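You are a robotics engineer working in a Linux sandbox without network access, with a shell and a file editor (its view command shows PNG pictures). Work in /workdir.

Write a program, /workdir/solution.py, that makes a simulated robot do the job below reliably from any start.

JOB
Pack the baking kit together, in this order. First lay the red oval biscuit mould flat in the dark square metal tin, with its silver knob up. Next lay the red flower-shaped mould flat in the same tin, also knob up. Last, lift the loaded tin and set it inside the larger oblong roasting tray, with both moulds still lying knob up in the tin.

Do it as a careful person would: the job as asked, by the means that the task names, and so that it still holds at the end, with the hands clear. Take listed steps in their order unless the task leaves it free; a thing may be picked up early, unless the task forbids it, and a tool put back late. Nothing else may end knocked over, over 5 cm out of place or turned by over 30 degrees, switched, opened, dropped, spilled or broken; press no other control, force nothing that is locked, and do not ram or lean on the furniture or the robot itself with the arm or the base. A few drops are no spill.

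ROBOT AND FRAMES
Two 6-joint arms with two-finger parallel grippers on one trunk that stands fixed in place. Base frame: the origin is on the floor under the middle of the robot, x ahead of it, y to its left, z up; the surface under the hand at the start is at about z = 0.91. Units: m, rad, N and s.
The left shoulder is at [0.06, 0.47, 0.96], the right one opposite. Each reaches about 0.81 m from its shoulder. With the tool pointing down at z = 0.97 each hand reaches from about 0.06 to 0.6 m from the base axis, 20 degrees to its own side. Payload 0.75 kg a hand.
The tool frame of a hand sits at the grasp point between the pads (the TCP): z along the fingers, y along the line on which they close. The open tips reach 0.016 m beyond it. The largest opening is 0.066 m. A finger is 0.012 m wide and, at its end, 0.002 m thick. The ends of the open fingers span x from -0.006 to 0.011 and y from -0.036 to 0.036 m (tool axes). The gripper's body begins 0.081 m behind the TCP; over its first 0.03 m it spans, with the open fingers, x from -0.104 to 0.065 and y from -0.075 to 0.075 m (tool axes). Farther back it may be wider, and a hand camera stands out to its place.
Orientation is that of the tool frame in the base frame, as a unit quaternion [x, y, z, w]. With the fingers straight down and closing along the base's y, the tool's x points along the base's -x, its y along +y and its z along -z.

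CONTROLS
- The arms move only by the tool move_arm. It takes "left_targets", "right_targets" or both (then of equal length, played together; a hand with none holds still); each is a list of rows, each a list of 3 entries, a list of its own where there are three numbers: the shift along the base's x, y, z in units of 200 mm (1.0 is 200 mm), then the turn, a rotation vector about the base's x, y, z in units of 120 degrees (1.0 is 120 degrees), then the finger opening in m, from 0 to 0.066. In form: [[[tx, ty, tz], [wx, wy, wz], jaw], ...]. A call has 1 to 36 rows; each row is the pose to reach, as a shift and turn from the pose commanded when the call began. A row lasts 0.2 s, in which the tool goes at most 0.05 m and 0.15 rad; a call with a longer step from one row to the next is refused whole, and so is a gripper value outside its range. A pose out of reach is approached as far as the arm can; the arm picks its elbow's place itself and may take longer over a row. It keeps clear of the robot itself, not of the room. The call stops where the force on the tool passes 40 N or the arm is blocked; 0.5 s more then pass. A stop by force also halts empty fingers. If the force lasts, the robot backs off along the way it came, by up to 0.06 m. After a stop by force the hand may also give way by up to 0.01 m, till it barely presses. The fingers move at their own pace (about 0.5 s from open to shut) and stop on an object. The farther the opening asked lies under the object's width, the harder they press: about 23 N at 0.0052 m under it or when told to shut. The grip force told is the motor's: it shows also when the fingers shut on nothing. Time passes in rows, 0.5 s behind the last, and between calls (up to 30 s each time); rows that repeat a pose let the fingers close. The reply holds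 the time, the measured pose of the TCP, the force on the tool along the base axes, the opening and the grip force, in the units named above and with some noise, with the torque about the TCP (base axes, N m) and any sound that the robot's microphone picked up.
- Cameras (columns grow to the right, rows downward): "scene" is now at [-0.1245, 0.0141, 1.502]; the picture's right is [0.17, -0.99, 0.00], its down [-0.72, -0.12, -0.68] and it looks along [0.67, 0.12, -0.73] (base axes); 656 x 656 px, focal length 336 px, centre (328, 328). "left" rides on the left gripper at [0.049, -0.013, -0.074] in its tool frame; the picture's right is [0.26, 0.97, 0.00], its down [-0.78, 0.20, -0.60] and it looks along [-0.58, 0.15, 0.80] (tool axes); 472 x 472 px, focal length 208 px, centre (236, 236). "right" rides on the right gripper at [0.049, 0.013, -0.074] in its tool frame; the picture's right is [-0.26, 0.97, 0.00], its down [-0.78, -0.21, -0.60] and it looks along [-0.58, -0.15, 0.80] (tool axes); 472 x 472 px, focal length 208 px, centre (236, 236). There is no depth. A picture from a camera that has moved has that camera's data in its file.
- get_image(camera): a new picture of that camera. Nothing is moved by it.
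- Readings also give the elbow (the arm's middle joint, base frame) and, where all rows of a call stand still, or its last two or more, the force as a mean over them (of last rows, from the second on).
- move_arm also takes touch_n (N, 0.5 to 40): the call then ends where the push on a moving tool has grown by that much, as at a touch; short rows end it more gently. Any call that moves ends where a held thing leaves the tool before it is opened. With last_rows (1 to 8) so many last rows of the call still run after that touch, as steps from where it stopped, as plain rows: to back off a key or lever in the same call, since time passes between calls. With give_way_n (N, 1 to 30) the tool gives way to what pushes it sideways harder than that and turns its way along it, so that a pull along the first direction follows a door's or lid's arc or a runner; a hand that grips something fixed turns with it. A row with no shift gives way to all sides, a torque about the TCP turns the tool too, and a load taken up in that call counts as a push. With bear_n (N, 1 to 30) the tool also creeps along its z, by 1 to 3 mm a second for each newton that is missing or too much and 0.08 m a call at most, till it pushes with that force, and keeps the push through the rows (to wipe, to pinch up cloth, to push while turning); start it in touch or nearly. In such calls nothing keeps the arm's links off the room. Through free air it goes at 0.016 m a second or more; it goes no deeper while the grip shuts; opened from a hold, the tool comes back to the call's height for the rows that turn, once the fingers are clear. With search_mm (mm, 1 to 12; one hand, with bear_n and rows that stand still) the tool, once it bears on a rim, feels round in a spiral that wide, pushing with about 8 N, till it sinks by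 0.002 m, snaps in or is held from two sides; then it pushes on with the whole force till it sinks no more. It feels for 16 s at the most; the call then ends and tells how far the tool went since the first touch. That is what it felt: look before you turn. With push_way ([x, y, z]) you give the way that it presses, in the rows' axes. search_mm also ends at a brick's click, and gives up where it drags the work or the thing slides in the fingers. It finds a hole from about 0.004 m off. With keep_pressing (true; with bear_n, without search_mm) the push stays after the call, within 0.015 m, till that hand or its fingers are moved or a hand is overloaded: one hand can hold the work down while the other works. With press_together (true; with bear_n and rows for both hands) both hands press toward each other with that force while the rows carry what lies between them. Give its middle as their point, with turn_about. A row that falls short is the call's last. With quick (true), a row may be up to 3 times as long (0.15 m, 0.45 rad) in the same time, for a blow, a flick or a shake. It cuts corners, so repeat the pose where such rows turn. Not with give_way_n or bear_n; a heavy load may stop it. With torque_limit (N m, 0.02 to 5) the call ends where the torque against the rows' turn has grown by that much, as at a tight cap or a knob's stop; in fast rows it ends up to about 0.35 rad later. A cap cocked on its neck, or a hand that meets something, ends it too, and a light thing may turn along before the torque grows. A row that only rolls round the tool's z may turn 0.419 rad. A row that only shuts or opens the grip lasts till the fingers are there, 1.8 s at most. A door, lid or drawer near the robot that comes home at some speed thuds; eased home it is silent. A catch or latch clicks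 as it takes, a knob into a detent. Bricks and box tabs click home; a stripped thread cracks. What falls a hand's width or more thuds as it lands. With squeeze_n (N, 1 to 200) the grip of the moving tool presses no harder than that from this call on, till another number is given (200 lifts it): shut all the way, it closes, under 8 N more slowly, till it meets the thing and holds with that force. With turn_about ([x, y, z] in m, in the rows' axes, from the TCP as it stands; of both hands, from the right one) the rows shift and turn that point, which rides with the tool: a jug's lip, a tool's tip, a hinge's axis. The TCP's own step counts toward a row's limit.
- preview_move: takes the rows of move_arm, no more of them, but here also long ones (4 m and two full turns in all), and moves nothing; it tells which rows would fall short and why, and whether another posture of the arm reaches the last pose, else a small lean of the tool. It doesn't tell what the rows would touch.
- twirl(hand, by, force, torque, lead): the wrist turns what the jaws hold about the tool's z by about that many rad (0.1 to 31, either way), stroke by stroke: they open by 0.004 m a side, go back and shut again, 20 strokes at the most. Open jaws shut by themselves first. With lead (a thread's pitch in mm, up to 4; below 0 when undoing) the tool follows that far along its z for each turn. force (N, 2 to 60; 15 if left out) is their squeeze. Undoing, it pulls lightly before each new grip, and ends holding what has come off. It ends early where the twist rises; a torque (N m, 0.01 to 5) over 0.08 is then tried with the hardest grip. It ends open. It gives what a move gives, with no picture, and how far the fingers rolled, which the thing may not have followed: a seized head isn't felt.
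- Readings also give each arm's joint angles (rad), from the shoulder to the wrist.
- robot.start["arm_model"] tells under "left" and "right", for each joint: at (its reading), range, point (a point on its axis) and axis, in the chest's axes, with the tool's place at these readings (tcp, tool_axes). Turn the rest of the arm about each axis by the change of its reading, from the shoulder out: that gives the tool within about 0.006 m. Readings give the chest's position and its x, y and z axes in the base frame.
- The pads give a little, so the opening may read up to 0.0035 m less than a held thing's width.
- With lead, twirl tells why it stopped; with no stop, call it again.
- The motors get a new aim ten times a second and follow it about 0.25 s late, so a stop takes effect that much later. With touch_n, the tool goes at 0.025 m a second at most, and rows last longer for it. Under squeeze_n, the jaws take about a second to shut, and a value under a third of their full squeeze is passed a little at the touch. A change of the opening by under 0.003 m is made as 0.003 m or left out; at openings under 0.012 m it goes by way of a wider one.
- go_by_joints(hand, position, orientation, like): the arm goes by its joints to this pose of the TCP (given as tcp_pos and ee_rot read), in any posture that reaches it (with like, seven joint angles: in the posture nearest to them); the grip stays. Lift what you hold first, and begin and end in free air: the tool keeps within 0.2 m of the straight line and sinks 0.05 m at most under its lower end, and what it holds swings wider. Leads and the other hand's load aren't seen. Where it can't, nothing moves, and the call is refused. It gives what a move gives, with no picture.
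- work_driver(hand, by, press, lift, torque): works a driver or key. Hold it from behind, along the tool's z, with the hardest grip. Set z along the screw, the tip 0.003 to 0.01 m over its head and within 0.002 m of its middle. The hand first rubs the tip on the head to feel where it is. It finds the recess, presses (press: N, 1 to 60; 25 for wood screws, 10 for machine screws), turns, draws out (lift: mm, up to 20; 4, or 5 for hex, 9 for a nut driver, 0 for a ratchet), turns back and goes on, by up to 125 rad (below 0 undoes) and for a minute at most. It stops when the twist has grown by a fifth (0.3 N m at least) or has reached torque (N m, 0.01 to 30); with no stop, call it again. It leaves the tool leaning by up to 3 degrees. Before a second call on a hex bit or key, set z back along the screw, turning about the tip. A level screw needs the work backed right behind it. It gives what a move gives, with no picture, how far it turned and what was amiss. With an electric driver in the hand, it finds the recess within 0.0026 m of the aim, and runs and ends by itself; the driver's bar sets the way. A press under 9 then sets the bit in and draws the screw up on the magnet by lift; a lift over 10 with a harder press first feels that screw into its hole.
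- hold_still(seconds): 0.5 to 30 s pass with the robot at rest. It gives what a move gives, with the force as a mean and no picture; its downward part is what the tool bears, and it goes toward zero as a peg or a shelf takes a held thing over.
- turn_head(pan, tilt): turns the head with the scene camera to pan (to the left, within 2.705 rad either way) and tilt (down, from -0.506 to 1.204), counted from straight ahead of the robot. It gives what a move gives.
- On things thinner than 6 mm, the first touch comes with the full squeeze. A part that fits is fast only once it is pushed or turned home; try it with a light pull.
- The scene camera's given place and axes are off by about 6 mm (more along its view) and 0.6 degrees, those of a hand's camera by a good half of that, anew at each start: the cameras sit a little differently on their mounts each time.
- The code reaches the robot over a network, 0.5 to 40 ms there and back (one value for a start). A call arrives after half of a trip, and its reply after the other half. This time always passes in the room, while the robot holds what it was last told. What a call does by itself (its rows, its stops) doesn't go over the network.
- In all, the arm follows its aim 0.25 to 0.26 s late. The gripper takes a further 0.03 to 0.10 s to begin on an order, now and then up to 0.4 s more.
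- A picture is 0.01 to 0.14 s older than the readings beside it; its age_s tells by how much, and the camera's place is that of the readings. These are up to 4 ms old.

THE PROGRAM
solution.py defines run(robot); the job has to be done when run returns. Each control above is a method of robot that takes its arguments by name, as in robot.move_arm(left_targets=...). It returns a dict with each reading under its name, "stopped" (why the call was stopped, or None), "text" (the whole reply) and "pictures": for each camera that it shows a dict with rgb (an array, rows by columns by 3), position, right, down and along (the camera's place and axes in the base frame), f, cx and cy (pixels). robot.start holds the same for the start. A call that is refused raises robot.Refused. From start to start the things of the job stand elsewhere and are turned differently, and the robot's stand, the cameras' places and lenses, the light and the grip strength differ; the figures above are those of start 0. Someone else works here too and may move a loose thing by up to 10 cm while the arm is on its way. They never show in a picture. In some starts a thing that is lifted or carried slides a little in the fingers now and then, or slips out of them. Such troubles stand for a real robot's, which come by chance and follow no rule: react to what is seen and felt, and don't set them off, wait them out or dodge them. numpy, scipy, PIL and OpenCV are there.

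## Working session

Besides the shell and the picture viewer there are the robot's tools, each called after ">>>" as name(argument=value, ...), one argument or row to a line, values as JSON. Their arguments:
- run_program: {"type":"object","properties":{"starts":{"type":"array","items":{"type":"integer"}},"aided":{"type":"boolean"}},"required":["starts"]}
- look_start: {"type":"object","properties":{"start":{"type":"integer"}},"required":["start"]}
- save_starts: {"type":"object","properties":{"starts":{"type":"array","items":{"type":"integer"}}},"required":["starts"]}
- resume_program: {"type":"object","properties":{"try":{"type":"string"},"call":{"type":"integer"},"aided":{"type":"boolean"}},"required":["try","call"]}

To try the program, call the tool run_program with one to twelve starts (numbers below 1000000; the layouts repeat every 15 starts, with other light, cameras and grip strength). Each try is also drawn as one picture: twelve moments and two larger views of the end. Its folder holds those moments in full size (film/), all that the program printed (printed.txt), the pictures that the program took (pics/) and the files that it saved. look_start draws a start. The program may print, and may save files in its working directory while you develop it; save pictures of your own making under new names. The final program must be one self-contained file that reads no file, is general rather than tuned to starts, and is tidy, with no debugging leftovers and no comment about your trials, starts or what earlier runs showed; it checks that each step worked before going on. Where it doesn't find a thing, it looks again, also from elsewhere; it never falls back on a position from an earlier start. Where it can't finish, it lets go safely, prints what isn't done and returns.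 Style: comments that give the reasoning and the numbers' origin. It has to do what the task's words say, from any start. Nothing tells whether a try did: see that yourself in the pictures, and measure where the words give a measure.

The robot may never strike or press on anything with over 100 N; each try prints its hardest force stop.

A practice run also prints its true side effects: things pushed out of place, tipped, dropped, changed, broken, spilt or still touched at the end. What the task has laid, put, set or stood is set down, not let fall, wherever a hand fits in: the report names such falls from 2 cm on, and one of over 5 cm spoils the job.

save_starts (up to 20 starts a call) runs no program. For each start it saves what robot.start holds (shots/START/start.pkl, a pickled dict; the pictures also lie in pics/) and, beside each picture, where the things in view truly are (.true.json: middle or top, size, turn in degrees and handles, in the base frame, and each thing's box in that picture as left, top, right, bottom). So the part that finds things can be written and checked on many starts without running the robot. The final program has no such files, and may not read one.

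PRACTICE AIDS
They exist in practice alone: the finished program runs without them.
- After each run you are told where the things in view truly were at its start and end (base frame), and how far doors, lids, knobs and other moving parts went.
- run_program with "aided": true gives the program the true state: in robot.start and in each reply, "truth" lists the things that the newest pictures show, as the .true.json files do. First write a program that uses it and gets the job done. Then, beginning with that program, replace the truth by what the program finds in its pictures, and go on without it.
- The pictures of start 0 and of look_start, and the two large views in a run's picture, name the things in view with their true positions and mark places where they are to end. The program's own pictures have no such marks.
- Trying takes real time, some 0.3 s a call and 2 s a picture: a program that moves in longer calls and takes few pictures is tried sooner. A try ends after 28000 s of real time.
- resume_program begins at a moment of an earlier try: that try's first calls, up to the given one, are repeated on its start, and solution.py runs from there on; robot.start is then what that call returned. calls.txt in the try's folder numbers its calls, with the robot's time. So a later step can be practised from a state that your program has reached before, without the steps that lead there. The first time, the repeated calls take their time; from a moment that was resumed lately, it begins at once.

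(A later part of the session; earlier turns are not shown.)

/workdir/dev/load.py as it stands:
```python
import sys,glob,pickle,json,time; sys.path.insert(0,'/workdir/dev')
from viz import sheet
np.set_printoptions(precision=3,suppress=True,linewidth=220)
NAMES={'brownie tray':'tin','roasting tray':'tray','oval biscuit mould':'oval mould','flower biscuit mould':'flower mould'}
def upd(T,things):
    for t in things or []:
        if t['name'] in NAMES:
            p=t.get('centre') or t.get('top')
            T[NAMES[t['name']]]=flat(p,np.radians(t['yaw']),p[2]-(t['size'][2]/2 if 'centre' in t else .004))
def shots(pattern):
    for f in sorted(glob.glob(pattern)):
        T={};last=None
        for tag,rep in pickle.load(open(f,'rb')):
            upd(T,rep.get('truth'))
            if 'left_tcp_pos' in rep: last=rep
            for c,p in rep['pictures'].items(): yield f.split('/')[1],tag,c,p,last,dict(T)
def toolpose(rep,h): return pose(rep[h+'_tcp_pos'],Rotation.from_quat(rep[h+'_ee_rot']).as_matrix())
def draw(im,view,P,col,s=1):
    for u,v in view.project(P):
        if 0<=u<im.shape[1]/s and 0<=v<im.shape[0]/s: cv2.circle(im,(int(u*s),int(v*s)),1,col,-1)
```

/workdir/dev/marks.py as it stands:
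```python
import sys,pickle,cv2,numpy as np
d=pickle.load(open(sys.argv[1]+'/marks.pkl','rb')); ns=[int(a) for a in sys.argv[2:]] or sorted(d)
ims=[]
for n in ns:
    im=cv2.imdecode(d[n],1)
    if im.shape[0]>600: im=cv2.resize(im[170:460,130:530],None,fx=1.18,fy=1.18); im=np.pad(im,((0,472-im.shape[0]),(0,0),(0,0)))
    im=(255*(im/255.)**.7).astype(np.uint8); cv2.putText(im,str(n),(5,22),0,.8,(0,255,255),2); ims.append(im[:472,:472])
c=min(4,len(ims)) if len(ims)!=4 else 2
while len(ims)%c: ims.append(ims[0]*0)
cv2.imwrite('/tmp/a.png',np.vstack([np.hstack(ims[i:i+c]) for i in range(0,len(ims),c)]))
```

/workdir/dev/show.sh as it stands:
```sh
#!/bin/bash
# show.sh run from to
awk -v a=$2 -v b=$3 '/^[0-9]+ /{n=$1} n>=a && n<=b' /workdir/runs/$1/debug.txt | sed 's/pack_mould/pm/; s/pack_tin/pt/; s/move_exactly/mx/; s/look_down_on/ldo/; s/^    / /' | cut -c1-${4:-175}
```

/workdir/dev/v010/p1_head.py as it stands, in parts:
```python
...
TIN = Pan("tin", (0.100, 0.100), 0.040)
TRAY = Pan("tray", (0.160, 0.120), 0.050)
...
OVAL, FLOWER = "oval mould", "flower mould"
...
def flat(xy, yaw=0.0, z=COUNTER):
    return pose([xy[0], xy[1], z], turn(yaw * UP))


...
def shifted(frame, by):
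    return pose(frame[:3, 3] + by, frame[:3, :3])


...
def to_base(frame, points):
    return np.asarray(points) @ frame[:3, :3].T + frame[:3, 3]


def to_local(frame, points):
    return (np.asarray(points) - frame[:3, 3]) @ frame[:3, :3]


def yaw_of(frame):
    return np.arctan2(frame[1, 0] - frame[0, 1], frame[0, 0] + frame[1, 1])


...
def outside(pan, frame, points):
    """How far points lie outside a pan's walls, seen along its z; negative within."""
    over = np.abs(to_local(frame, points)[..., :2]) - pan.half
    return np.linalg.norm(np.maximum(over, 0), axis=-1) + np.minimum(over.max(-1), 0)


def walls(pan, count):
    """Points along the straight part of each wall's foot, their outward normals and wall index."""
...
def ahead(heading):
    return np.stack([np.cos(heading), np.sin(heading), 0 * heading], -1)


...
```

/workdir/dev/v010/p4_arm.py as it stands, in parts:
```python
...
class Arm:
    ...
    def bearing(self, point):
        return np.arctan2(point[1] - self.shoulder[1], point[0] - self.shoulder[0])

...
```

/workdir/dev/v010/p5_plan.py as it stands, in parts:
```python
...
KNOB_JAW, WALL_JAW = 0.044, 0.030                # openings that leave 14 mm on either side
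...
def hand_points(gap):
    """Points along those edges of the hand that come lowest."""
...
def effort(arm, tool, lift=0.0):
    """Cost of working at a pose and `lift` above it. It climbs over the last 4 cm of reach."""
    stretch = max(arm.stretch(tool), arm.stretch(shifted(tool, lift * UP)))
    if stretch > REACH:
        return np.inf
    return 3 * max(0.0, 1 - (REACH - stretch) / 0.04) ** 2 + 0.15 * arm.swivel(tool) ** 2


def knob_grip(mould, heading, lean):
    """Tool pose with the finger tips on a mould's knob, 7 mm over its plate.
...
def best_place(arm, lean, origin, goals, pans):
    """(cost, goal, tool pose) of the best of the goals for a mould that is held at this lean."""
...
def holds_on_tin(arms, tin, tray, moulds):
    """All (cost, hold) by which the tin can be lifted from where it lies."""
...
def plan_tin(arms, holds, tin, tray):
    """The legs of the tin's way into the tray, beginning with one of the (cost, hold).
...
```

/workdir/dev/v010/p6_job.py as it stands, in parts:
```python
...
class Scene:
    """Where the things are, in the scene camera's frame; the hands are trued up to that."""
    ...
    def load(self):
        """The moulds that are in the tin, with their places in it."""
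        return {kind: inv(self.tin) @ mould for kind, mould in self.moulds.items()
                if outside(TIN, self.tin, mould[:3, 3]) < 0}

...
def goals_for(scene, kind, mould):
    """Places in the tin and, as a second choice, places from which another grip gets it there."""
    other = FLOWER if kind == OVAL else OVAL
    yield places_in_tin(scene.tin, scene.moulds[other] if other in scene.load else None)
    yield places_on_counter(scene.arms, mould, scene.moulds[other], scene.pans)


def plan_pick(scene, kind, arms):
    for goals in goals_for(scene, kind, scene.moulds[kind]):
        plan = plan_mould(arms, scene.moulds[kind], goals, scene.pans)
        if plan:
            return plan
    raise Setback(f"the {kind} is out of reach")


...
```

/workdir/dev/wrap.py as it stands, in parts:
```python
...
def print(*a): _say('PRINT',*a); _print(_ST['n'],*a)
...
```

```bash
cd /workdir; dev/show.sh 012_start7 73 93 170; echo; dev/show.sh 012_start8 18 38 150; python dev/marks.py runs/012_start8 25 35 37
```

```text
73 PIC scene set_tin/lift_tin/carry_tin/fit_held_tin/overview
 fit tin 0.95 [0.96 0.91 1.    nan 0.97] at [343 -268 985] yaw 3 tilt 0.9 moved [0 0 1] [-0.3 -0.7 -0.4] err [5 -1 -1] yaw 0.5
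PRINT injected tin 0.0
74 t106 r set_tin/carry_tin/move_tin/mx 20 by [101 301 -2] [0.1 0.9 15.8] at [330 -25 1023] gap 0.0 F [ -8 -12  -7] INJECTED the held thing left the tool
PRINT Setback: the right arm stopped: INJECTED the held thing left the tool.
75 t109 r let_go/set_jaw 4 by [0 0 0] [0.0 0.0 0.0] at [330 -24 1024] gap 25.0 F [5 7 5] 
76 t114 r survey/park 22 by [-70 -566 96] [-17.0 15.1 -106.9] at [259 -587 1128] gap 25.0 F [ -7   6 -12] 
78 PIC scene survey/overview
 fit tray 0.69 [ 0.94  0.95  0.87 -0.05] at [436 56 911] yaw 18 tilt 0.3 moved [4 8 1] [-0.1 0.2 0.5] err [-5 -7 1] yaw -0.5
 fit tin 0.55 [0.59 0.31 0.38 0.99] at [477 23 915] yaw 18 tilt 0.4 moved [-3 -3 5] [-0.3 -0.3 0.2] err [59 3 -24] yaw 2.2
 fit tin 0.55 [0.42 0.78 0.19 1.  ] at [449 24 935] yaw 17 tilt 0.4 moved [9 15 25] [-0.2 -0.4 -1.2] err [31 4 -4] yaw 0.8
 fit tin 0.35 [0.88 0.41 0.04 0.13] at [655 62 916] yaw 2 tilt 0.6 moved [-4 4 6] [0.3 -0.5 -0.7] err [237 42 -23] yaw -13.7
 fit tin 0.44 [0.82 0.26 0.04 0.74] at [626 60 933] yaw 7 tilt 0.5 moved [15 8 23] [0.5 -0.2 -1.5] err [208 40 -6] yaw -8.5
 fit tin 0.30 [ 0.93  0.43 -0.12  0.03] at [666 95 910] yaw 4 tilt 0.5 moved [1 7 0] [0.5 -0.0 -1.5] err [248 75 -29] yaw -11.5
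 mould o1.83 f2.53 up 1 at [457 85 916] tilt 1.8 oval err [13 -6 -12]
 mould o2.27 f2.39 up 1 at [428 -10 912] tilt 0.4 flow err [36 -5 -35]
79 t118 l survey/inspect_load/ldo/hover/measure_mount 2 by [0 0 0] [0.5 0.2 -0.1] at [260 591 1123] gap 66.0 F [2 3 6] 
80 PIC left survey/inspect_load/ldo/hover/measure_mount
81 t120 l survey/inspect_load/ldo/hover/measure_mount 6 by [0 0 0] [-0.1 0.1 28.6] at [259 591 1123] gap 66.0 F [1 2 2] 
82 PIC left survey/inspect_load/ldo/hover/measure_mount
83 t124 l survey/inspect_load/ldo/hover 17 by [134 -486 -41] [-2.0 -8.9 -76.6] at [395 106 1077] gap 66.0 F [-15  18 -14] 
84 PIC left survey/inspect_load/ldo/look
 fit tray 0.66 [ 0.75  0.98  0.89 -0.03] at [434 69 903] yaw 17 tilt 1.7 moved [-4 13 -7] [1.4 1.1 -1.1] err [-7 6 -7] yaw -1.6
85 t126 l survey/inspect_load/hover 2 by [19 -26 -4] [-3.4 -3.1 -1.8] at [411 80 1072] gap 66.0 F [-16  19 -10] 
86 PIC left survey/inspect_load/look
 mould o0.40 f1.72 up 1 at [445 80 928] tilt 17.4 oval err [1 -11 0]
 mould o2.18 f0.35 up 1 at [392 -12 954] tilt 13.8 flow err [0 -7 7]
 fit tin 0.95 [0.89 0.99 1.   0.94] at [419 8 942] yaw 106 tilt 14.5 moved [0 -25 5] [0.9 -0.2 0.5] err [1 -12 3] yaw -0.3
 fit tin 0.94 [0.92 0.89 0.99 0.99] at [419 8 942] yaw 16 tilt 14.6 moved [-8 -1 -2] [0.8 0.0 -0.5] err [1 -12 3] yaw -0.2
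 fit tin 0.41 [0.13 0.61 0.13 0.61] at [474 23 941] yaw 16 tilt 14.8 moved [-9 0 -2] [0.7 -0.2 -2.6] err [56 3 2] yaw -0.4
87 t130 l survey/inspect_load/park 18 by [-151 510 48] [5.1 11.5 49.5] at [260 585 1124] gap 66.0 F [ -8  -5 -11] 
88 t135 l set_tin/grip_tin/ldo/hover 17 by [200 -459 -25] [-1.0 -20.8 -74.6] at [462 131 1096] gap 66.0 F [-19  16 -13] 
89 PIC left set_tin/grip_tin/ldo/look
 fit tin 0.88 [0.99 0.72  nan 0.99] at [413 21 935] yaw 14 tilt 13.2 moved [-6 13 -7] [1.4 -0.1 -1.3] err [-5 1 -4] yaw -1.6
90 t137 l set_tin/grip_tin 7 by [45 -61 -76] [-30.2 8.5 -4.1] at [504 66 1024] gap 30.0 F [ 4 -3  6] 
91 t138 l set_tin/grip_tin/mx 3 by [3 -1 -21] [0.4 0.5 -0.1] at [506 66 1002] gap 30.0 F [ 4 -3  7] 
92 PIC scene set_tin/grip_tin/follow_pans/overview
 fit tin 0.40 [-0.54  0.34 -0.67  0.59  0.95] at [418 9 940] yaw 16 tilt 14.6 moved [-1 1 -2] [0.0 -0.1 0.0] err [0 -11 1] yaw -0.2
 fit tin 0.70 [-0.03  0.49  0.72  0.95  0.8 ] at [432 9 915] yaw 18 tilt 0.7 moved [-8 1 5] [0.1 -0.7 -0.3] err [14 -11 -24] yaw 2.5
 fit tin 0.71 [-0.02  0.49  0.74  0.97  0.8 ] at [442 9 906] yaw 18 tilt 1.3 moved [-43 -14 -4] [0.1 -1.3 -0.7] err [24 -11 -33] yaw 2.0
 fit tin 0.27 [ 0.99  0.4   0.29  0.53 -0.07] at [544 47 914] yaw 25 tilt 0.4 moved [-3 4 4] [0.0 -0.4 0.2] err [126 27 -25] yaw 8.9
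 fit tin 0.19 [0.08 0.35 0.33 0.09 0.14] at [331 -76 921] yaw 1 tilt 0.2 moved [16 1 11] [0.1 0.2 -0.2] err [-87 -96 -18] yaw -15.5
 fit tin 0.17 [-0.09  0.02  0.7   0.06  0.03] at [316 96 905] yaw 1 tilt 0.3 moved [-5 0 -5] [-0.0 -0.3 0.1] err [-102 76 -34] yaw -15.1
PRINT Setback: a pan has been moved.
93 t142 l survey/park/rise/mx 2 by [0 0 13] [0.0 0.0 0.0] at [506 67 1007] gap 30.0 F [-20  11  -5] 

18 t23 r lay_mould/pick_mould/grip/set_jaw 4 by [0 0 0] [0.0 0.0 0.0] at [559 -263 945] gap 14.5 F [5 2 8] 
19 t24 r lay_mould/rise/mx 4 by [0 0 53] [0.0 0.0 0.0] at [557 -263 973] gap 14.5 F [-1  0 -9] 
20 t25 r lay_mould/rise/mx 2 by [2 0 25] [0.7 -2.6 -0.2] at [562 -264 998] gap 14.5 F [ 4  1 -6] 
PRINT injected mould 0.0
21 t30 r lay_mould 8 by [-145 -55 0] [-0.4 -1.8 0.5] at [490 -289 1026] gap 0.0 F [ 3  2 -8] INJECTED the held thing left the tool
PRINT Setback: the right arm stopped: INJECTED the held thing left the tool.
22 t32 r let_go/set_jaw 4 by [0 0 0] [0.0 0.0 0.0] at [491 -290 1027] gap 25.0 F [ 4  3 -6] 
23 t35 r survey/park 13 by [-231 -300 93] [-10.3 30.6 -21.1] at [260 -588 1136] gap 25.0 F [ -4   4 -10] 
25 PIC scene survey/overview
 fit tray 0.94 [0.92 1.   0.87 0.98] at [351 58 912] yaw 2 tilt 0.6 moved [-5 -2 2] [0.1 -0.6 0.2] err [1 11 2] yaw 0.2
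 fit tin 0.94 [0.99 0.98 0.89 0.93] at [376 -291 911] yaw 21 tilt 0.2 moved [-6 -1 1] [0.2 -0.1 -0.0] err [0 11 1] yaw 1.0
 fit tin 0.94 [0.99 0.97 0.89 0.93] at [374 -290 914] yaw 21 tilt 0.4 moved [4 -20 4] [0.4 0.2 -0.1] err [-2 12 4] yaw 0.9
 fit tin 0.95 [0.99 0.98 0.89 0.92] at [380 -293 908] yaw 21 tilt 0.6 moved [-13 32 -2] [-0.1 -0.6 -2.7] err [4 9 -2] yaw 1.3
 fit tin 0.37 [-0.09  0.32  0.97  0.37] at [618 65 911] yaw 2 tilt 0.7 moved [-5 0 1] [0.1 -0.7 -0.9] err [242 367 1] yaw -17.9
 fit tin 0.40 [0.9  0.36 0.01 0.43] at [686 120 907] yaw 3 tilt 0.5 moved [2 1 -3] [0.4 0.2 -0.3] err [310 422 -3] yaw -17.3
 mould o3.09 f3.48 up 0 at [765 -90 913] tilt 1.1 oval err [195 199 3]
 mould o2.15 f2.95 up 0 at [768 -90 909] tilt 0.2 oval err [198 199 -1]
 mould o1.76 f2.42 up 0 at [800 -96 912] tilt 1.3 oval err [230 193 2]
 mould o3.29 f3.38 up 0 at [587 -284 912] tilt 0.9 oval err [17 5 2]
 mould o2.25 f1.37 up 1 at [575 -397 905] tilt 1.5 flow err [11 8 -5]
PRINT Setback: the oval mould is out of reach.
27 PIC scene survey/overview
 fit tray 0.93 [0.87 1.   0.88 0.98] at [351 58 911] yaw 2 tilt 0.5 moved [-5 -2 1] [0.1 -0.5 0.2] err [1 11 1] yaw 0.2
 fit tin 0.95 [0.99 0.98 0.89 0.92] at [376 -291 911] yaw 21 tilt 0.2 moved [-5 -1 1] [0.1 -0.1 -0.1] err [0 11 1] yaw 0.9
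 fit tin 0.94 [0.99 0.98 0.88 0.93] at [374 -290 914] yaw 21 tilt 0.4 moved [4 -20 4] [0.4 0.2 -0.1] err [-2 12 4] yaw 0.9
 fit tin 0.95 [0.99 0.99 0.9  0.92] at [380 -294 907] yaw 21 tilt 0.6 moved [-12 31 -3] [-0.1 -0.6 -2.7] err [4 8 -3] yaw 1.3
 fit tin 0.35 [-0.1   0.26  0.97  0.34] at [619 66 910] yaw 2 tilt 0.8 moved [-4 1 0] [0.2 -0.8 -0.6] err [243 368 0] yaw -17.6
 fit tin 0.37 [ 0.89  0.28 -0.01  0.41] at [685 120 907] yaw 3 tilt 0.4 moved [1 0 -3] [0.4 0.1 -0.3] err [309 422 -3] yaw -17.3
 mould o3.19 f3.48 up 0 at [765 -90 913] tilt 1.4 oval err [195 199 3]
 mould o2.38 f2.82 up 0 at [767 -90 910] tilt 0.3 oval err [197 199 0]
 mould o2.69 f2.44 up 0 at [812 -93 911] tilt 0.8 oval err [242 196 1]
 mould o3.29 f3.41 up 0 at [587 -283 912] tilt 1.0 oval err [17 6 2]
 mould o2.31 f1.35 up 1 at [575 -397 905] tilt 1.4 flow err [11 8 -5]
PRINT Setback: the oval mould is out of reach.
29 PIC scene survey/overview
 fit tray 0.94 [0.92 1.   0.89 0.98] at [351 58 911] yaw 2 tilt 0.5 moved [-5 -2 1] [0.1 -0.5 0.2] err [1 11 1] yaw 0.2
 fit tin 0.95 [0.99 0.99 0.89 0.95] at [377 -291 911] yaw 21 tilt 0.2 moved [-5 -1 1] [0.2 -0.1 -0.1] err [1 11 1] yaw 0.9
 fit tin 0.95 [0.99 0.98 0.88 0.95] at [374 -290 914] yaw 21 tilt 0.4 moved [4 -20 4] [0.3 0.2 -0.1] err [-2 12 4] yaw 0.9
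 fit tin 0.95 [0.99 0.99 0.88 0.95] at [381 -294 906] yaw 21 tilt 0.6 moved [-11 31 -4] [-0.1 -0.6 -2.6] err [5 8 -4] yaw 1.4
 fit tin 0.40 [ 0.89  0.35 -0.01  0.43] at [685 121 907] yaw 3 tilt 0.4 moved [1 1 -3] [0.4 0.0 -0.4] err [309 423 -3] yaw -17.4
 fit tin 0.44 [0.83 0.25 0.01 0.43] at [637 75 935] yaw 2 tilt 0.5 moved [15 2 25] [0.4 -0.3 -0.7] err [261 377 25] yaw -17.7
 mould o3.18 f3.58 up 0 at [767 -91 911] tilt 0.7 oval err [197 198 1]
 mould o2.32 f2.73 up 0 at [768 -90 910] tilt 0.3 oval err [198 199 0]
 mould o2.70 f2.47 up 0 at [807 -91 912] tilt 1.4 oval err [237 198 2]
 mould o3.30 f3.37 up 0 at [587 -283 912] tilt 0.9 oval err [17 6 2]
 mould o2.25 f1.34 up 1 at [575 -397 905] tilt 1.4 flow err [11 8 -5]
PRINT Setback: the oval mould is out of reach.
31 PIC scene survey/overview
 fit tray 0.93 [0.9  1.   0.85 0.98] at [351 58 912] yaw 2 tilt 0.5 moved [-5 -2 2] [0.1 -0.5 0.2] err [1 11 2] yaw 0.2
 fit tin 0.94 [0.99 0.98 0.89 0.92] at [377 -292 911] yaw 21 tilt 0.2 moved [-5 -1 1] [0.2 -0.2 -0.1] err [1 10 1] yaw 0.9
 fit tin 0.94 [0.99 0.98 0.88 0.92] at [375 -290 913] yaw 21 tilt 0.3 moved [5 -20 3] [0.3 0.1 -0.0] err [-1 12 3] yaw 1.0
 fit tin 0.95 [0.98 0.99 0.89 0.92] at [381 -294 906] yaw 21 tilt 0.7 moved [-11 31 -4] [-0.1 -0.7 -2.6] err [5 8 -4] yaw 1.4
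 fit tin 0.47 [0.83 0.19 0.09 0.53] at [637 75 935] yaw 2 tilt 0.5 moved [15 6 25] [0.4 -0.3 -0.6] err [261 377 25] yaw -17.6
 fit tin 0.93 [0.97 1.   0.82 0.93] at [384 -294 904] yaw 22 tilt 0.7 moved [-30 -16 -6] [-0.2 -0.7 -5.0] err [8 8 -6] yaw 2.0
 mould o3.33 f3.39 up 0 at [587 -283 912] tilt 0.9 oval err [17 6 2]
 mould o2.33 f1.38 up 1 at [575 -397 905] tilt 1.5 flow err [11 8 -5]
32 t55 r lay_mould/pick_mould/ldo/hover 10 by [83 278 -47] [-1.0 2.1 29.0] at [339 -314 1089] gap 65.5 F [-11  -6  -7] 
33 PIC right lay_mould/pick_mould/ldo/look
 fit tin 0.97 [0.9  1.   1.   0.99] at [370 -289 909] yaw 18 tilt 2.6 moved [-7 3 -1] [2.4 1.0 -2.4] err [-6 13 -1] yaw -1.5
34 t57 r lay_mould/pick_mould 8 by [214 16 -75] [16.5 -28.0 -11.1] at [552 -297 1010] gap 43.5 F [-14  -4  -3] 
35 PIC right lay_mould/pick_mould/look
 mould o1.59 f0.38 up 1 at [565 -404 911] tilt 2.8 flow err [1 1 1]
 mould o2.13 f2.35 up 1 at [518 -298 972] tilt 4.9 oval err [-52 -9 62]
36 t59 r lay_mould/pick_mould 2 by [30 8 34] [0.6 -0.5 -0.5] at [582 -288 1042] gap 43.5 F [-17  -5  -5] 
37 PIC right lay_mould/pick_mould/look
 mould o2.36 f1.58 up 0 at [557 -289 950] tilt 12.9 oval err [-13 0 40]
PRINT Setback: the oval mould isn't seen knob up where it was.
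38 t62 r survey/park 15 by [-322 -302 77] [-8.6 31.7 -17.3] at [267 -590 1121] gap 43.5 F [ 5 -1 -4] 
```

View /tmp/a.png

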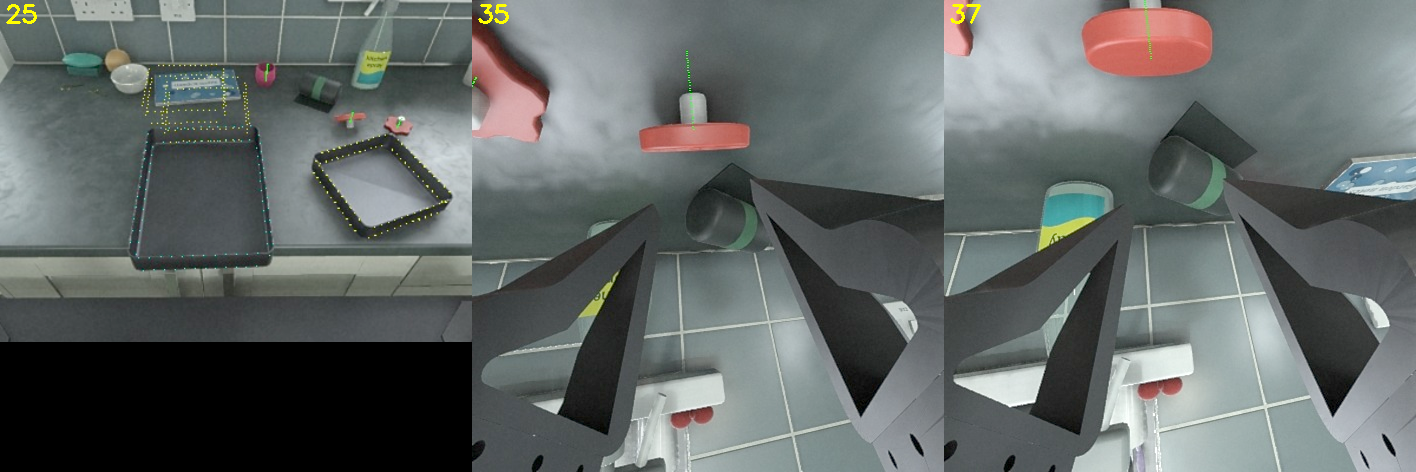

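```bash
cd /workdir; cat dev/env.py; cat dev/t8.py | head -50; python - <<'E'
import pickle,glob,numpy as np
N={'brownie tray':'tin','roasting tray':'tray','oval biscuit mould':'oval','flower biscuit mould':'flower'}
for f in sorted(glob.glob('runs/*/log.pkl')):
    try: L=pickle.load(open(f,'rb'))
    except Exception as e: continue
    last={};held=0;ev=[]
    for i,e in enumerate(L):
        if not(isinstance(e,tuple) and len(e)==3): break
        rep=e[2]
        if e[0]=='move_arm':
            r=list(e[1].values())[0]
            if r[-1][2]==0: held=i
        if rep.get('stopped'): ev.append(f'{i}:STOP {rep["stopped"][:60]}')
        for t in rep.get('truth') or []:
            if isinstance(t,dict) and t.get('name') in N and 'centre' in t:
                n=N[t['name']];p=np.array(t['centre'][:2])
                if n in last and np.linalg.norm(p-last[n][0])>.008 and held<last[n][1]-1:
                    ev.append(f'{i}:{n} {last[n][0].round(3)}->{p.round(3)} yaw {t.get("yaw")-last[n][2]:.0f}')
                last[n]=(p,i,t.get('yaw'))
    if ev: print(f.split('/')[1],*ev,sep=' | ')
E
```

```text
for _f in ('p1_head','p2_vision','p3_mould','p4_arm','p5_plan','p6_job','data'): exec(open(f'/workdir/dev/{_f}.py').read())
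exec(''.join(open(f).read() for f in sorted(__import__('glob').glob('dev/p[1-5]_*.py')))+open('dev/load.py').read())
class R: pass
r=R(); r.start=pickle.load(open('shots/0/start.pkl','rb')); arms=[Arm(r,n,dict(r.start)) for n in('right','left')]
def stops(tray,xmin):
    out=[]
    for x in np.arange(xmin,.52,.025):
        for y in np.arange(-.3,.3,.025):
            for yaw in np.radians(np.arange(0,90,15)):
                s=flat([x,y],yaw)
                if outside(TRAY,tray,to_base(s,walls(Pan('',(.1,.1),0),8)[0])).min()>.03: out.append(s)
    return out
for s in range(15):
    T={}
    for c in('scene','left','right'): upd(T,json.load(open(f'shots/{s}/pics/000_{c}.true.json'))['things'])
    pans=[(TIN,T['tin']),(TRAY,T['tray'])]; o=''
    for k in (OVAL,FLOWER):
        p=plan_mould(arms,T[k],places_in_tin(T['tin'],None),pans); o+=f'{p[0].name[0]} lean {p[2]} L {p[0].stretch(knob_grip(T[k],p[1],p[2])):.3f}; ' if p else 'NONE; '
    tin=T['tin']; t=time.time(); legs=plan_tin(arms,tin,T['tray'],[])
    for p in legs:
        a=p.arm; up=lambda F:flat(F[:2,3],yaw_of(F),COUNTER+TIN_LIFT)@p.grip
        o+=f'| {a.name[0]} lean {np.arccos(-p.grip[2,2]):.2f} L {a.stretch(up(tin)):.3f} {a.stretch(up(p.goal)):.3f} sw {a.swivel(up(tin)):.1f} {a.swivel(up(p.goal)):.1f} '
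        tin=p.goal
    o+=f'{time.time()-t:.1f}s '
    for a in np.arange(6)*np.pi/3:
        d=.1*np.array([np.cos(a),np.sin(a),0]); o+=str(len(plan_tin(arms,T['tin'],shifted(T['tray'],d),[]) or []))
    o+=' '
    for a in np.arange(6)*np.pi/3:
        d=.1*np.array([np.cos(a),np.sin(a),0]); o+=str(int(plan_mould(arms,shifted(T[OVAL],d),places_in_tin(T['tin'],None),pans) is not None))
    print(s,o)
007_start13 | 13:oval [0.572 0.017]->[0.585 0.036] yaw -1 | 15:oval [0.586 0.038]->[0.609 0.071] yaw 0
007_start3 | 63:flower [ 0.344 -0.237]->[ 0.394 -0.241] yaw -2 | 166:STOP stopped in row 1 (right hand): the force on the tool passed 
010_start6 | 13:oval [ 0.478 -0.124]->[ 0.451 -0.04 ] yaw -1 | 79:STOP stopped in row 5 (right hand): the held thing left the tool; | 97:STOP stopped in row 6 (right hand): the held thing left the tool;
010_start7 | 9:oval [ 0.541 -0.158]->[ 0.585 -0.165] yaw -1 | 11:oval [ 0.585 -0.165]->[ 0.597 -0.167] yaw 1
011_start12 | 40:flower [ 0.568 -0.42 ]->[ 0.518 -0.478] yaw 1
011_start5 | 23:oval [ 0.543 -0.116]->[ 0.605 -0.086] yaw 0 | 25:oval [ 0.608 -0.085]->[ 0.626 -0.076] yaw -3
011_start8 | 9:tin [ 0.376 -0.302]->[ 0.368 -0.244] yaw 1 | 11:tin [ 0.367 -0.24 ]->[ 0.364 -0.217] yaw 0
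011_start9 | 67:STOP stopped in row 5 (right hand): the held thing left the tool;
012_start10 | 74:STOP INJECTED the held thing left the tool
012_start11 | 9:tin [ 0.328 -0.188]->[ 0.374 -0.211] yaw -1 | 37:STOP INJECTED the held thing left the tool | 83:STOP INJECTED the held thing left the tool
012_start14 | 98:STOP INJECTED the held thing left the tool
012_start3 | 79:STOP INJECTED the held thing left the tool
012_start4 | 72:STOP INJECTED the held thing left the tool
012_start7 | 74:STOP INJECTED the held thing left the tool
012_start8 | 21:STOP INJECTED the held thing left the tool
```

```bash
cd /workdir; cat > dev/t13.py <<'E'
exec(open('/workdir/dev/env.py').read())
import json,pickle,sys,time
from collections import Counter
class R: pass
r=R(); r.start=pickle.load(open('shots/0/start.pkl','rb'))
N={'brownie tray':'tin','roasting tray':'tray','oval biscuit mould':OVAL,'flower biscuit mould':FLOWER}
def truth(s):
    T={}
    for c in('scene','left','right'):
        for t in json.load(open(f'shots/{s}/pics/000_{c}.true.json'))['things']:
            if t.get('name') in N and 'centre' in t: T[N[t['name']]]=flat(t['centre'],np.radians(t['yaw']))
    return T
def pts(n,F):
    if n in(OVAL,FLOWER): return F[:3,3]+.03*ahead(np.arange(12)*.52)
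    return to_base(F,walls(TIN if n=='tin' else TRAY,8)[0])
def ok(T):
    for n in T:
        P=pts(n,T[n])
        if P[:,0].min()<.18: return False
        for m in T:
            if m==n: continue
            if m in(OVAL,FLOWER):
                if np.linalg.norm(P-T[m][:3,3],axis=1).min()<.03: return False
            elif outside(TIN if m=='tin' else TRAY,T[m],P).min()<0: return False
    return True
def sim(T):
    sc=Scene(r); sc.tin,sc.tray=T['tin'],T['tray']; sc.moulds={k:T[k] for k in(OVAL,FLOWER)}; note=''
    for k in(OVAL,FLOWER):
        for _ in range(3):
            try: arm,h,lean=plan_pick(sc,k,sc.arms)
            except Setback: return 'FAIL pick '+k
            o=sc.moulds.pop(k)
            g=next(p for p in (best_place(arm,lean,o,g,sc.pans) for g in goals_for(sc,k,o)) if p[0]<np.inf)[1]
            sc.moulds[k]=g
            if lean>.8: note+=f' lean{lean}'
            if k in sc.load: break
            note+=' via'
        else: return 'FAIL loop '+k
    try: legs=plan_tin(sc.arms,holds_on_tin(sc.arms,sc.tin,sc.tray,sc.moulds.values()),sc.tin,sc.tray)
    except Setback: return 'FAIL tin'
    return 'ok'+note
rng=np.random.default_rng(int(sys.argv[1])); C=Counter()
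for s in range(15):
    T0=truth(s)
    for n in T0:
        for i in range(int(sys.argv[2])):
            for _ in range(100):
                T=dict(T0); T[n]=shifted(T0[n],rng.uniform(.05,.1)*ahead(np.array(rng.uniform(0,6.283))))
                if ok(T): break
            else: continue
            res=sim(T); C[n,res]+=1
            if res.startswith('FAIL'): print(s,n,T[n][:2,3].round(3),round(np.degrees(yaw_of(T[n]))),res)
for k in sorted(C): print(k,C[k])
E
export OMP_NUM_THREADS=1; time (python dev/t13.py 0 5 > /tmp/o0 & python dev/t13.py 1 5 >/tmp/o1; wait); cat /tmp/o0 /tmp/o1
```

```text
Traceback (most recent call last):
  File "/workdir/dev/t13.py", line 51, in <module>
    res=sim(T); C[n,res]+=1
  File "/workdir/dev/t13.py", line 27, in sim
    sc=Scene(r); sc.tin,sc.tray=T['tin'],T['tray']; sc.moulds={k:T[k] for k in(OVAL,FLOWER)}; note=''
                                         ~^^^^^^^^
KeyError: 'tray'
Traceback (most recent call last):
  File "/workdir/dev/t13.py", line 51, in <module>
    res=sim(T); C[n,res]+=1
  File "/workdir/dev/t13.py", line 27, in sim
    sc=Scene(r); sc.tin,sc.tray=T['tin'],T['tray']; sc.moulds={k:T[k] for k in(OVAL,FLOWER)}; note=''
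                                         ~^^^^^^^^
KeyError: 'tray'

real	1m25.153s
user	2m47.212s
sys	0m0.159s
```

```bash
cd /workdir; sed -i "s/if t.get('name') in N and 'centre' in t: T\[N\[t\['name'\]\]\]=flat(t\['centre'\]/if t.get('name') in N and ('centre' in t or 'top' in t): T[N[t['name']]]=flat(t.get('centre') or t['top']/" dev/t13.py
export OMP_NUM_THREADS=1; time (python dev/t13.py 0 4 > /tmp/o0 & python dev/t13.py 1 4 >/tmp/o1; wait); cat /tmp/o0 /tmp/o1
```

```text
13 oval mould [0.486 0.044] -109 FAIL pick oval mould
13 tray [0.379 0.199] 91 FAIL pick oval mould
('flower mould', 'ok') 56
('flower mould', 'ok lean0.85') 4
('oval mould', 'FAIL pick oval mould') 1
('oval mould', 'ok') 50
('oval mould', 'ok lean0.85') 4
('oval mould', 'ok lean0.95') 2
('oval mould', 'ok lean1.05') 3
('tin', 'ok') 56
('tin', 'ok lean0.85') 3
('tin', 'ok lean0.95') 1
('tray', 'FAIL pick oval mould') 1
('tray', 'ok') 55
('tray', 'ok lean0.85') 4
1 oval mould [0.564 0.008] 107 FAIL pick oval mould
13 oval mould [0.486 0.026] -109 FAIL pick oval mould
13 tray [0.4   0.112] 91 FAIL pick oval mould
('flower mould', 'ok') 56
('flower mould', 'ok lean0.85') 4
('oval mould', 'FAIL pick oval mould') 2
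('oval mould', 'ok') 55
('oval mould', 'ok lean0.85') 1
('oval mould', 'ok lean0.95') 1
('oval mould', 'ok lean1.05') 1
('tin', 'ok') 55
('tin', 'ok lean0.85') 5
('tray', 'FAIL pick oval mould') 1
('tray', 'ok') 54
('tray', 'ok lean0.85') 5
real	2m8.014s
user	4m13.822s
sys	0m0.150s
```

```bash
cd /workdir; cat > /tmp/q.py <<'E'
import sys; src=open('/workdir/dev/t13.py').read(); exec(src[:src.index('rng=')])
def clear(tool,gap,pans):
    P=to_base(tool,hand_points(gap))
    return min(np.maximum(np.abs(outside(p,f,P)),2*(to_local(f,P)[:,2]-p.height)).min() for p,f in pans)
for s,n,xy in((13,OVAL,(.486,.044)),(13,'tray',(.379,.199)),(1,OVAL,(.564,.008)),(13,OVAL,(.486,.026)),(13,'tray',(.4,.112))):
    T=truth(s); T[n][:2,3]=xy; pans=[(TIN,T['tin']),(TRAY,T['tray'])]
    print(s,n,T['tray'][:2,3],'dist to tray',outside(TRAY,T['tray'],T[OVAL][:3,3]).round(3),'tin',outside(TIN,T['tin'],T[OVAL][:3,3]).round(3))
    for a in Scene(r).arms:
        o=[]
        for lean in np.arange(.25,1.06,.05):
            for sw in np.arange(-1.5,1.51,.1):
                t=knob_grip(T[OVAL],a.bearing(T[OVAL][:3,3])+sw,lean)
                if effort(a,t,.025)<np.inf: o.append((round(clear(t,KNOB_JAW,pans),4),round(clear(t,.034,pans),4),round(lean,2),round(sw,1)))
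        print('  ',a.name,[tuple(map(float,x)) for x in sorted(o)[::-1][:2]])
E
python /tmp/q.py
```

```text
13 oval mould [0.33  0.169] dist to tray 0.034 tin 0.093
   right [(0.0033, 0.0011, 0.65, -0.3), (0.0031, 0.0005, 0.6, -0.3)]
   left [(0.0132, 0.0132, 0.35, 0.8), (0.0123, 0.0112, 0.3, 0.7)]
13 tray [0.379 0.199] dist to tray 0.074 tin 0.085
   right [(0.0085, 0.0085, 0.75, 0.3), (0.0085, 0.0085, 0.75, 0.2)]
   left [(0.0166, 0.0166, 0.6, 0.1), (0.0166, 0.0166, 0.6, 0.0)]
1 oval mould [0.373 0.105] dist to tray 0.06 tin 0.202
   right [(0.0083, 0.006, 0.9, -0.7), (0.0076, 0.0051, 0.95, -0.7)]
   left [(0.0077, 0.0077, 0.95, -0.8), (0.0076, 0.0076, 1.0, -0.8)]
13 oval mould [0.33  0.169] dist to tray 0.033 tin 0.075
   right [(0.0037, 0.0022, 0.95, -0.4), (0.0036, 0.0019, 0.9, -0.4)]
   left [(0.0191, 0.017, 0.35, 0.6), (0.0176, 0.0164, 0.4, 0.6)]
13 tray [0.4   0.112] dist to tray 0.05 tin 0.085
   right [(0.0036, 0.0027, 0.85, -0.5), (0.0029, 0.0034, 0.9, -0.5)]
   left [(0.0037, 0.0011, 0.8, 0.2), (0.0036, 0.0027, 0.85, 0.5)]
```

```bash
cd /workdir; python - <<'E'
import re,glob,numpy as np
rows=[]
for f in sorted(glob.glob('runs/01[012]*/debug.txt')):
    for l in open(f):
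        m=re.search(r'F \[\s*(-?\d+)\s+(-?\d+)\s+(-?\d+)\]',l)
        if m: rows.append((np.linalg.norm([int(x) for x in m.groups()]),f.split('/')[1],l.strip().replace('move_exactly','mx')[:170]))
rows.sort(reverse=True)
for r in rows[:12]: print('%.0f'%r[0],r[1],r[2])
print(np.percentile([r[0] for r in rows],[50,90,99]))
# knob_up of true moulds in scene pictures
ups=[];false=[]
for f in sorted(glob.glob('runs/01[012]*/debug.txt')):
    cam=''
    for l in open(f):
        if ' PIC ' in l: cam=l.split()[2]
        m=re.search(r'mould o([\d.]+) f([\d.]+) up (\d).*err \[(-?\d+) (-?\d+)',l)
        if m and cam=='scene':
            e=np.hypot(int(m[4]),int(m[5])); (ups if e<60 else false).append((min(float(m[1]),float(m[2])),int(m[3]),f.split('/')[1]))
print(len(ups),[u for u in ups if not u[1]],sorted(u for u in ups if u[1])[-5:]); print(len(false),[u for u in false if u[1]],min(false))
E
cat dev/t12.py | head -40
```

```text
34 010_start6 125 t185 l set_tin/hand_over/grip_tin/mx 2 by [0 2 -19] [-0.2 0.2 0.3] at [217 -23 1038] gap 30.0 F [ 11 -31  10]
34 011_start5 55 t79 r lay_mould/rise/mx 2 by [-2 -1 8] [0.5 -0.8 0.1] at [623 -76 1001] gap 14.3 F [27 20  4]
34 010_start7 100 t136 r set_tin/carry_tin/move_tin/mx 2 by [2 0 5] [0.9 1.5 0.1] at [354 26 1015] gap 2.6 F [-19 -24 -14]
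33 010_start7 112 t150 r set_tin/lower_tin/set_down/rise/mx 2 by [0 0 7] [0.8 -0.7 -0.1] at [356 29 1020] gap 20.2 F [20 25  9]
33 011_start5 56 t80 r lay_mould/rise/mx 2 by [-1 -2 -6] [-0.2 0.4 -0.4] at [622 -78 995] gap 14.3 F [27 19  2]
32 010_start7 75 t107 r set_tin/carry_tin/move_tin/mx 20 by [101 300 -1] [-0.4 0.7 15.5] at [344 20 1002] gap 2.6 F [-17 -24 -13]
32 010_start6 124 t184 l set_tin/hand_over/grip_tin 4 by [-9 -63 -75] [6.1 4.8 1.5] at [217 -20 1076] gap 30.0 F [-10  27 -14]
32 012_start14 144 t206 l set_tin/lower_tin/set_down 4 by [1 -1 -20] [0.1 -0.0 0.2] at [442 236 947] gap 3.2 F [ 7 -2 31]
32 011_start5 30 t47 r lay_mould/pick_mould/mx 2 by [0 1 8] [0.5 -0.8 0.1] at [592 -93 967] gap 44.0 F [26 18  3]
31 010_start7 120 t166 l survey/inspect_load/look_down_on/hover 18 by [138 -491 -39] [-1.5 -6.0 -74.5] at [398 102 1080] gap 66.0 F [-18  21 -15]
31 011_start5 115 t167 l set_tin/hand_over/grip_tin/look_down_on/hover 17 by [50 -479 37] [-4.0 -5.0 -27.9] at [312 114 1160] gap 66.0 F [-13  20 -20]
31 010_start6 134 t194 l set_tin/hand_over 2 by [0 0 15] [0.0 0.0 0.0] at [218 -17 1025] gap 3.6 F [ -9  26 -14]
[10.63014581 21.74626295 29.58681726]
197 [(2.11, 0, '010_start6'), (1.61, 0, '010_start6'), (4.05, 0, '012_start4'), (4.14, 0, '012_start4'), (3.29, 0, '012_start8'), (3.29, 0, '012_start8'), (3.3, 0, '012_start8'), (3.33, 0, '012_start8'), (3.31, 0, '012_start8'), (3.28, 0, '012_start8'), (3.32, 0, '012_start8'), (3.32, 0, '012_start8')] [(2.15, 1, '012_start7'), (2.19, 1, '012_start3'), (2.26, 1, '012_start7'), (2.27, 1, '012_start7'), (2.27, 1, '012_start7')]
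30 [] (1.71, 0, '012_start8')
exec(open('/workdir/dev/env.py').read())
cv2.setNumThreads(1)
from multiprocessing import Pool
items=list(start_set(range(60)))+list(run_set('00[3-9]*',who='survey'))
def one(k):
    name,p,st,rd,T,w=items[k]
    if len(T)<4: return
    v=masked(p,st,rd)
    if not w and min(sample(v.free,v.project(to_base(T[q],box((-.04,.04),(-.04,.04),[.01])))).min() for q in (OVAL,FLOWER))<.5: return
    sc=Scene(FakeRobot(st)); sc.tin,sc.tray=T['tin'],T['tray']
    if apart(sc.tin,sc.tray)>.15: sc.tin=v.on_counter(fit_pan(v,TIN,sc.tin,SCENE_DOUBT).pose)
    sc.name_moulds(v)
    return name,[round(1e3*apart(sc.moulds[q],T[q])) for q in sc.moulds]
R=[r for r in Pool(2).map(one,range(len(items))) if r]
print(len(R),[r for r in R if len(r[1])<2 or max(r[1])>30])
items=[i for i in run_set('00[5-9]*',cam='hand') if 'look_down' not in i[5] and 'mount' not in i[5] and 'grip_tin' not in i[5]]
def two(k):
    name,p,st,rd,T,w=items[k]
    v=View(p); c=min(('left','right'),key=lambda h:np.linalg.norm(v.eye-rd[h+'_tcp_pos'])); tp=toolpose(rd,c)
    for s in (1,-1): v.hide(to_base(tp,finger(FINGER,rd[c+'_finger_gap'],s)),8)
    sc=Scene(FakeRobot(st)); sc.tin,sc.tray=T['tin'],T['tray']; sc.sight_moulds(v,OVAL,FLOWER)
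    return name[2]+name[9:]+w[:1]+w.split('/')[-2][:4]+''.join(' %s%d'%(q[0],1e3*apart(sc.moulds[q],T[q])) for q in sc.moulds)
print(' | '.join(Pool(2).map(two,range(len(items)))))
```

```bash
cd /workdir; grep -n -B12 'up 0' runs/010_start6/debug.txt | grep -E 'PIC|mould' | cut -c1-120; echo; dev/show.sh 012_start4 76 122 150 | grep -E 'PIC|mould|PRINT|inspect' ; python dev/marks.py runs/012_start4 76 84 115 119
```

```text
228-153 PIC scene survey/overview
235-    mould o2.12 f1.02 up 1 at [443 182 908] tilt 0.5 flow err [8 -1 -10]
236:    mould o2.11 f2.16 up 0 at [355 215 911] tilt 0.1 oval err [8 -17 -7]
237:    mould o1.61 f1.68 up 0 at [348 245 911] tilt 0.1 oval err [1 13 -7]
239-155 PIC left survey/inspect_load/look_down_on/look
242-157 PIC left survey/inspect_load/look
243-    mould o0.36 f1.94 up 1 at [344 227 919] tilt 3.1 oval err [-3 -5 1]
244-    mould o1.89 f0.41 up 1 at [431 177 916] tilt 0.9 flow err [-4 -6 -2]
245:    mould o2.04 f3.08 up 0 at [707 -34 957] tilt 20.4 flow err [272 -217 39]
246:    mould o2.30 f3.14 up 0 at [785 -93 900] tilt 19.8 flow err [350 -276 -18]
247:    mould o1.83 f2.17 up 0 at [727 -50 951] tilt 12.3 flow err [292 -233 33]

76 PIC scene survey/overview
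 mould o4.31 f4.05 up 0 at [487 71 913] tilt 0.9 flow err [-13 13 -22]
 mould o1.70 f2.46 up 1 at [451 73 911] tilt 0.7 oval err [15 -6 -18]
 mould o2.11 f2.14 up 1 at [522 51 913] tilt 0.7 flow err [22 -7 -22]
77 t114 l survey/inspect_load/ldo/hover/measure_mount 2 by [0 0 0] [0.5 0.2 0.1] at [262 591 1121] gap 65.9 F [1 3 1] 
78 PIC left survey/inspect_load/ldo/hover/measure_mount
79 t116 l survey/inspect_load/ldo/hover/measure_mount 6 by [0 0 0] [0.1 0.0 28.8] at [260 592 1121] gap 65.9 F [ 1  1 -3] 
80 PIC left survey/inspect_load/ldo/hover/measure_mount
81 t120 l survey/inspect_load/ldo/hover 17 by [119 -486 -36] [-1.7 -6.2 -72.2] at [380 105 1083] gap 65.9 F [-15  17 -13] 
82 PIC left survey/inspect_load/ldo/look
83 t121 l survey/inspect_load/hover 3 by [83 -2 -9] [-7.0 -10.4 -2.6] at [457 103 1073] gap 65.9 F [-18  15 -10] 
84 PIC left survey/inspect_load/look
 mould o3.69 f3.62 up 0 at [435 79 973] tilt 15.6 oval err [-1 0 44]
 mould o0.41 f1.86 up 1 at [421 69 928] tilt 20.0 oval err [-15 -10 -1]
 mould o1.78 f0.43 up 1 at [483 50 936] tilt 16.4 flow err [-17 -8 1]
85 t126 l survey/inspect_load/park 18 by [-197 487 47] [5.0 17.1 45.7] at [265 587 1121] gap 65.9 F [ -7  -6 -10] 
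87 PIC left set_tin/grip_tin/ldo/look
90 PIC scene set_tin/grip_tin/follow_pans/overview
97 PIC scene set_tin/lift_tin/carry_tin/fit_held_tin/overview
100 PIC scene set_tin/lift_tin/carry_tin/fit_held_tin/overview
103 PIC scene set_tin/carry_tin/fit_held_tin/overview
107 PIC scene set_tin/lower_tin/fit_held_tin/overview
115 PIC scene survey/overview
 mould o4.27 f4.14 up 0 at [457 132 912] tilt 0.6 flow err [-21 1 -6]
 mould o1.38 f1.77 up 1 at [417 134 911] tilt 0.4 oval err [7 -3 -7]
 mould o2.11 f1.57 up 1 at [479 125 916] tilt 0.6 flow err [1 -6 -2]
116 t176 l survey/inspect_load/ldo/hover 17 by [120 -482 -59] [-3.5 -2.5 -41.6] at [379 108 1081] gap 65.9 F [-15  17 -12] 
117 PIC left survey/inspect_load/ldo/look
118 t178 l survey/inspect_load/hover 2 by [38 34 9] [2.6 1.4 -2.4] at [415 138 1089] gap 65.9 F [-17  14 -11] 
119 PIC left survey/inspect_load/look
 mould o3.65 f3.81 up 0 at [461 132 966] tilt 3.5 flow err [-17 1 48]
 mould o0.41 f1.65 up 1 at [438 130 917] tilt 3.5 oval err [28 -7 -1]
 mould o1.42 f0.41 up 1 at [504 125 921] tilt 0.6 flow err [26 -6 3]
 mould o2.12 f2.89 up 0 at [740 -82 955] tilt 17.2 flow err [262 -213 37]
 mould o2.34 f3.20 up 0 at [798 -123 911] tilt 17.9 flow err [320 -254 -7]
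120 t183 l survey/inspect_load/park 16 by [-155 452 31] [0.6 2.3 43.4] at [261 591 1121] gap 65.9 F [ -7  -5 -10] 
PRINT The kit is packed.
```

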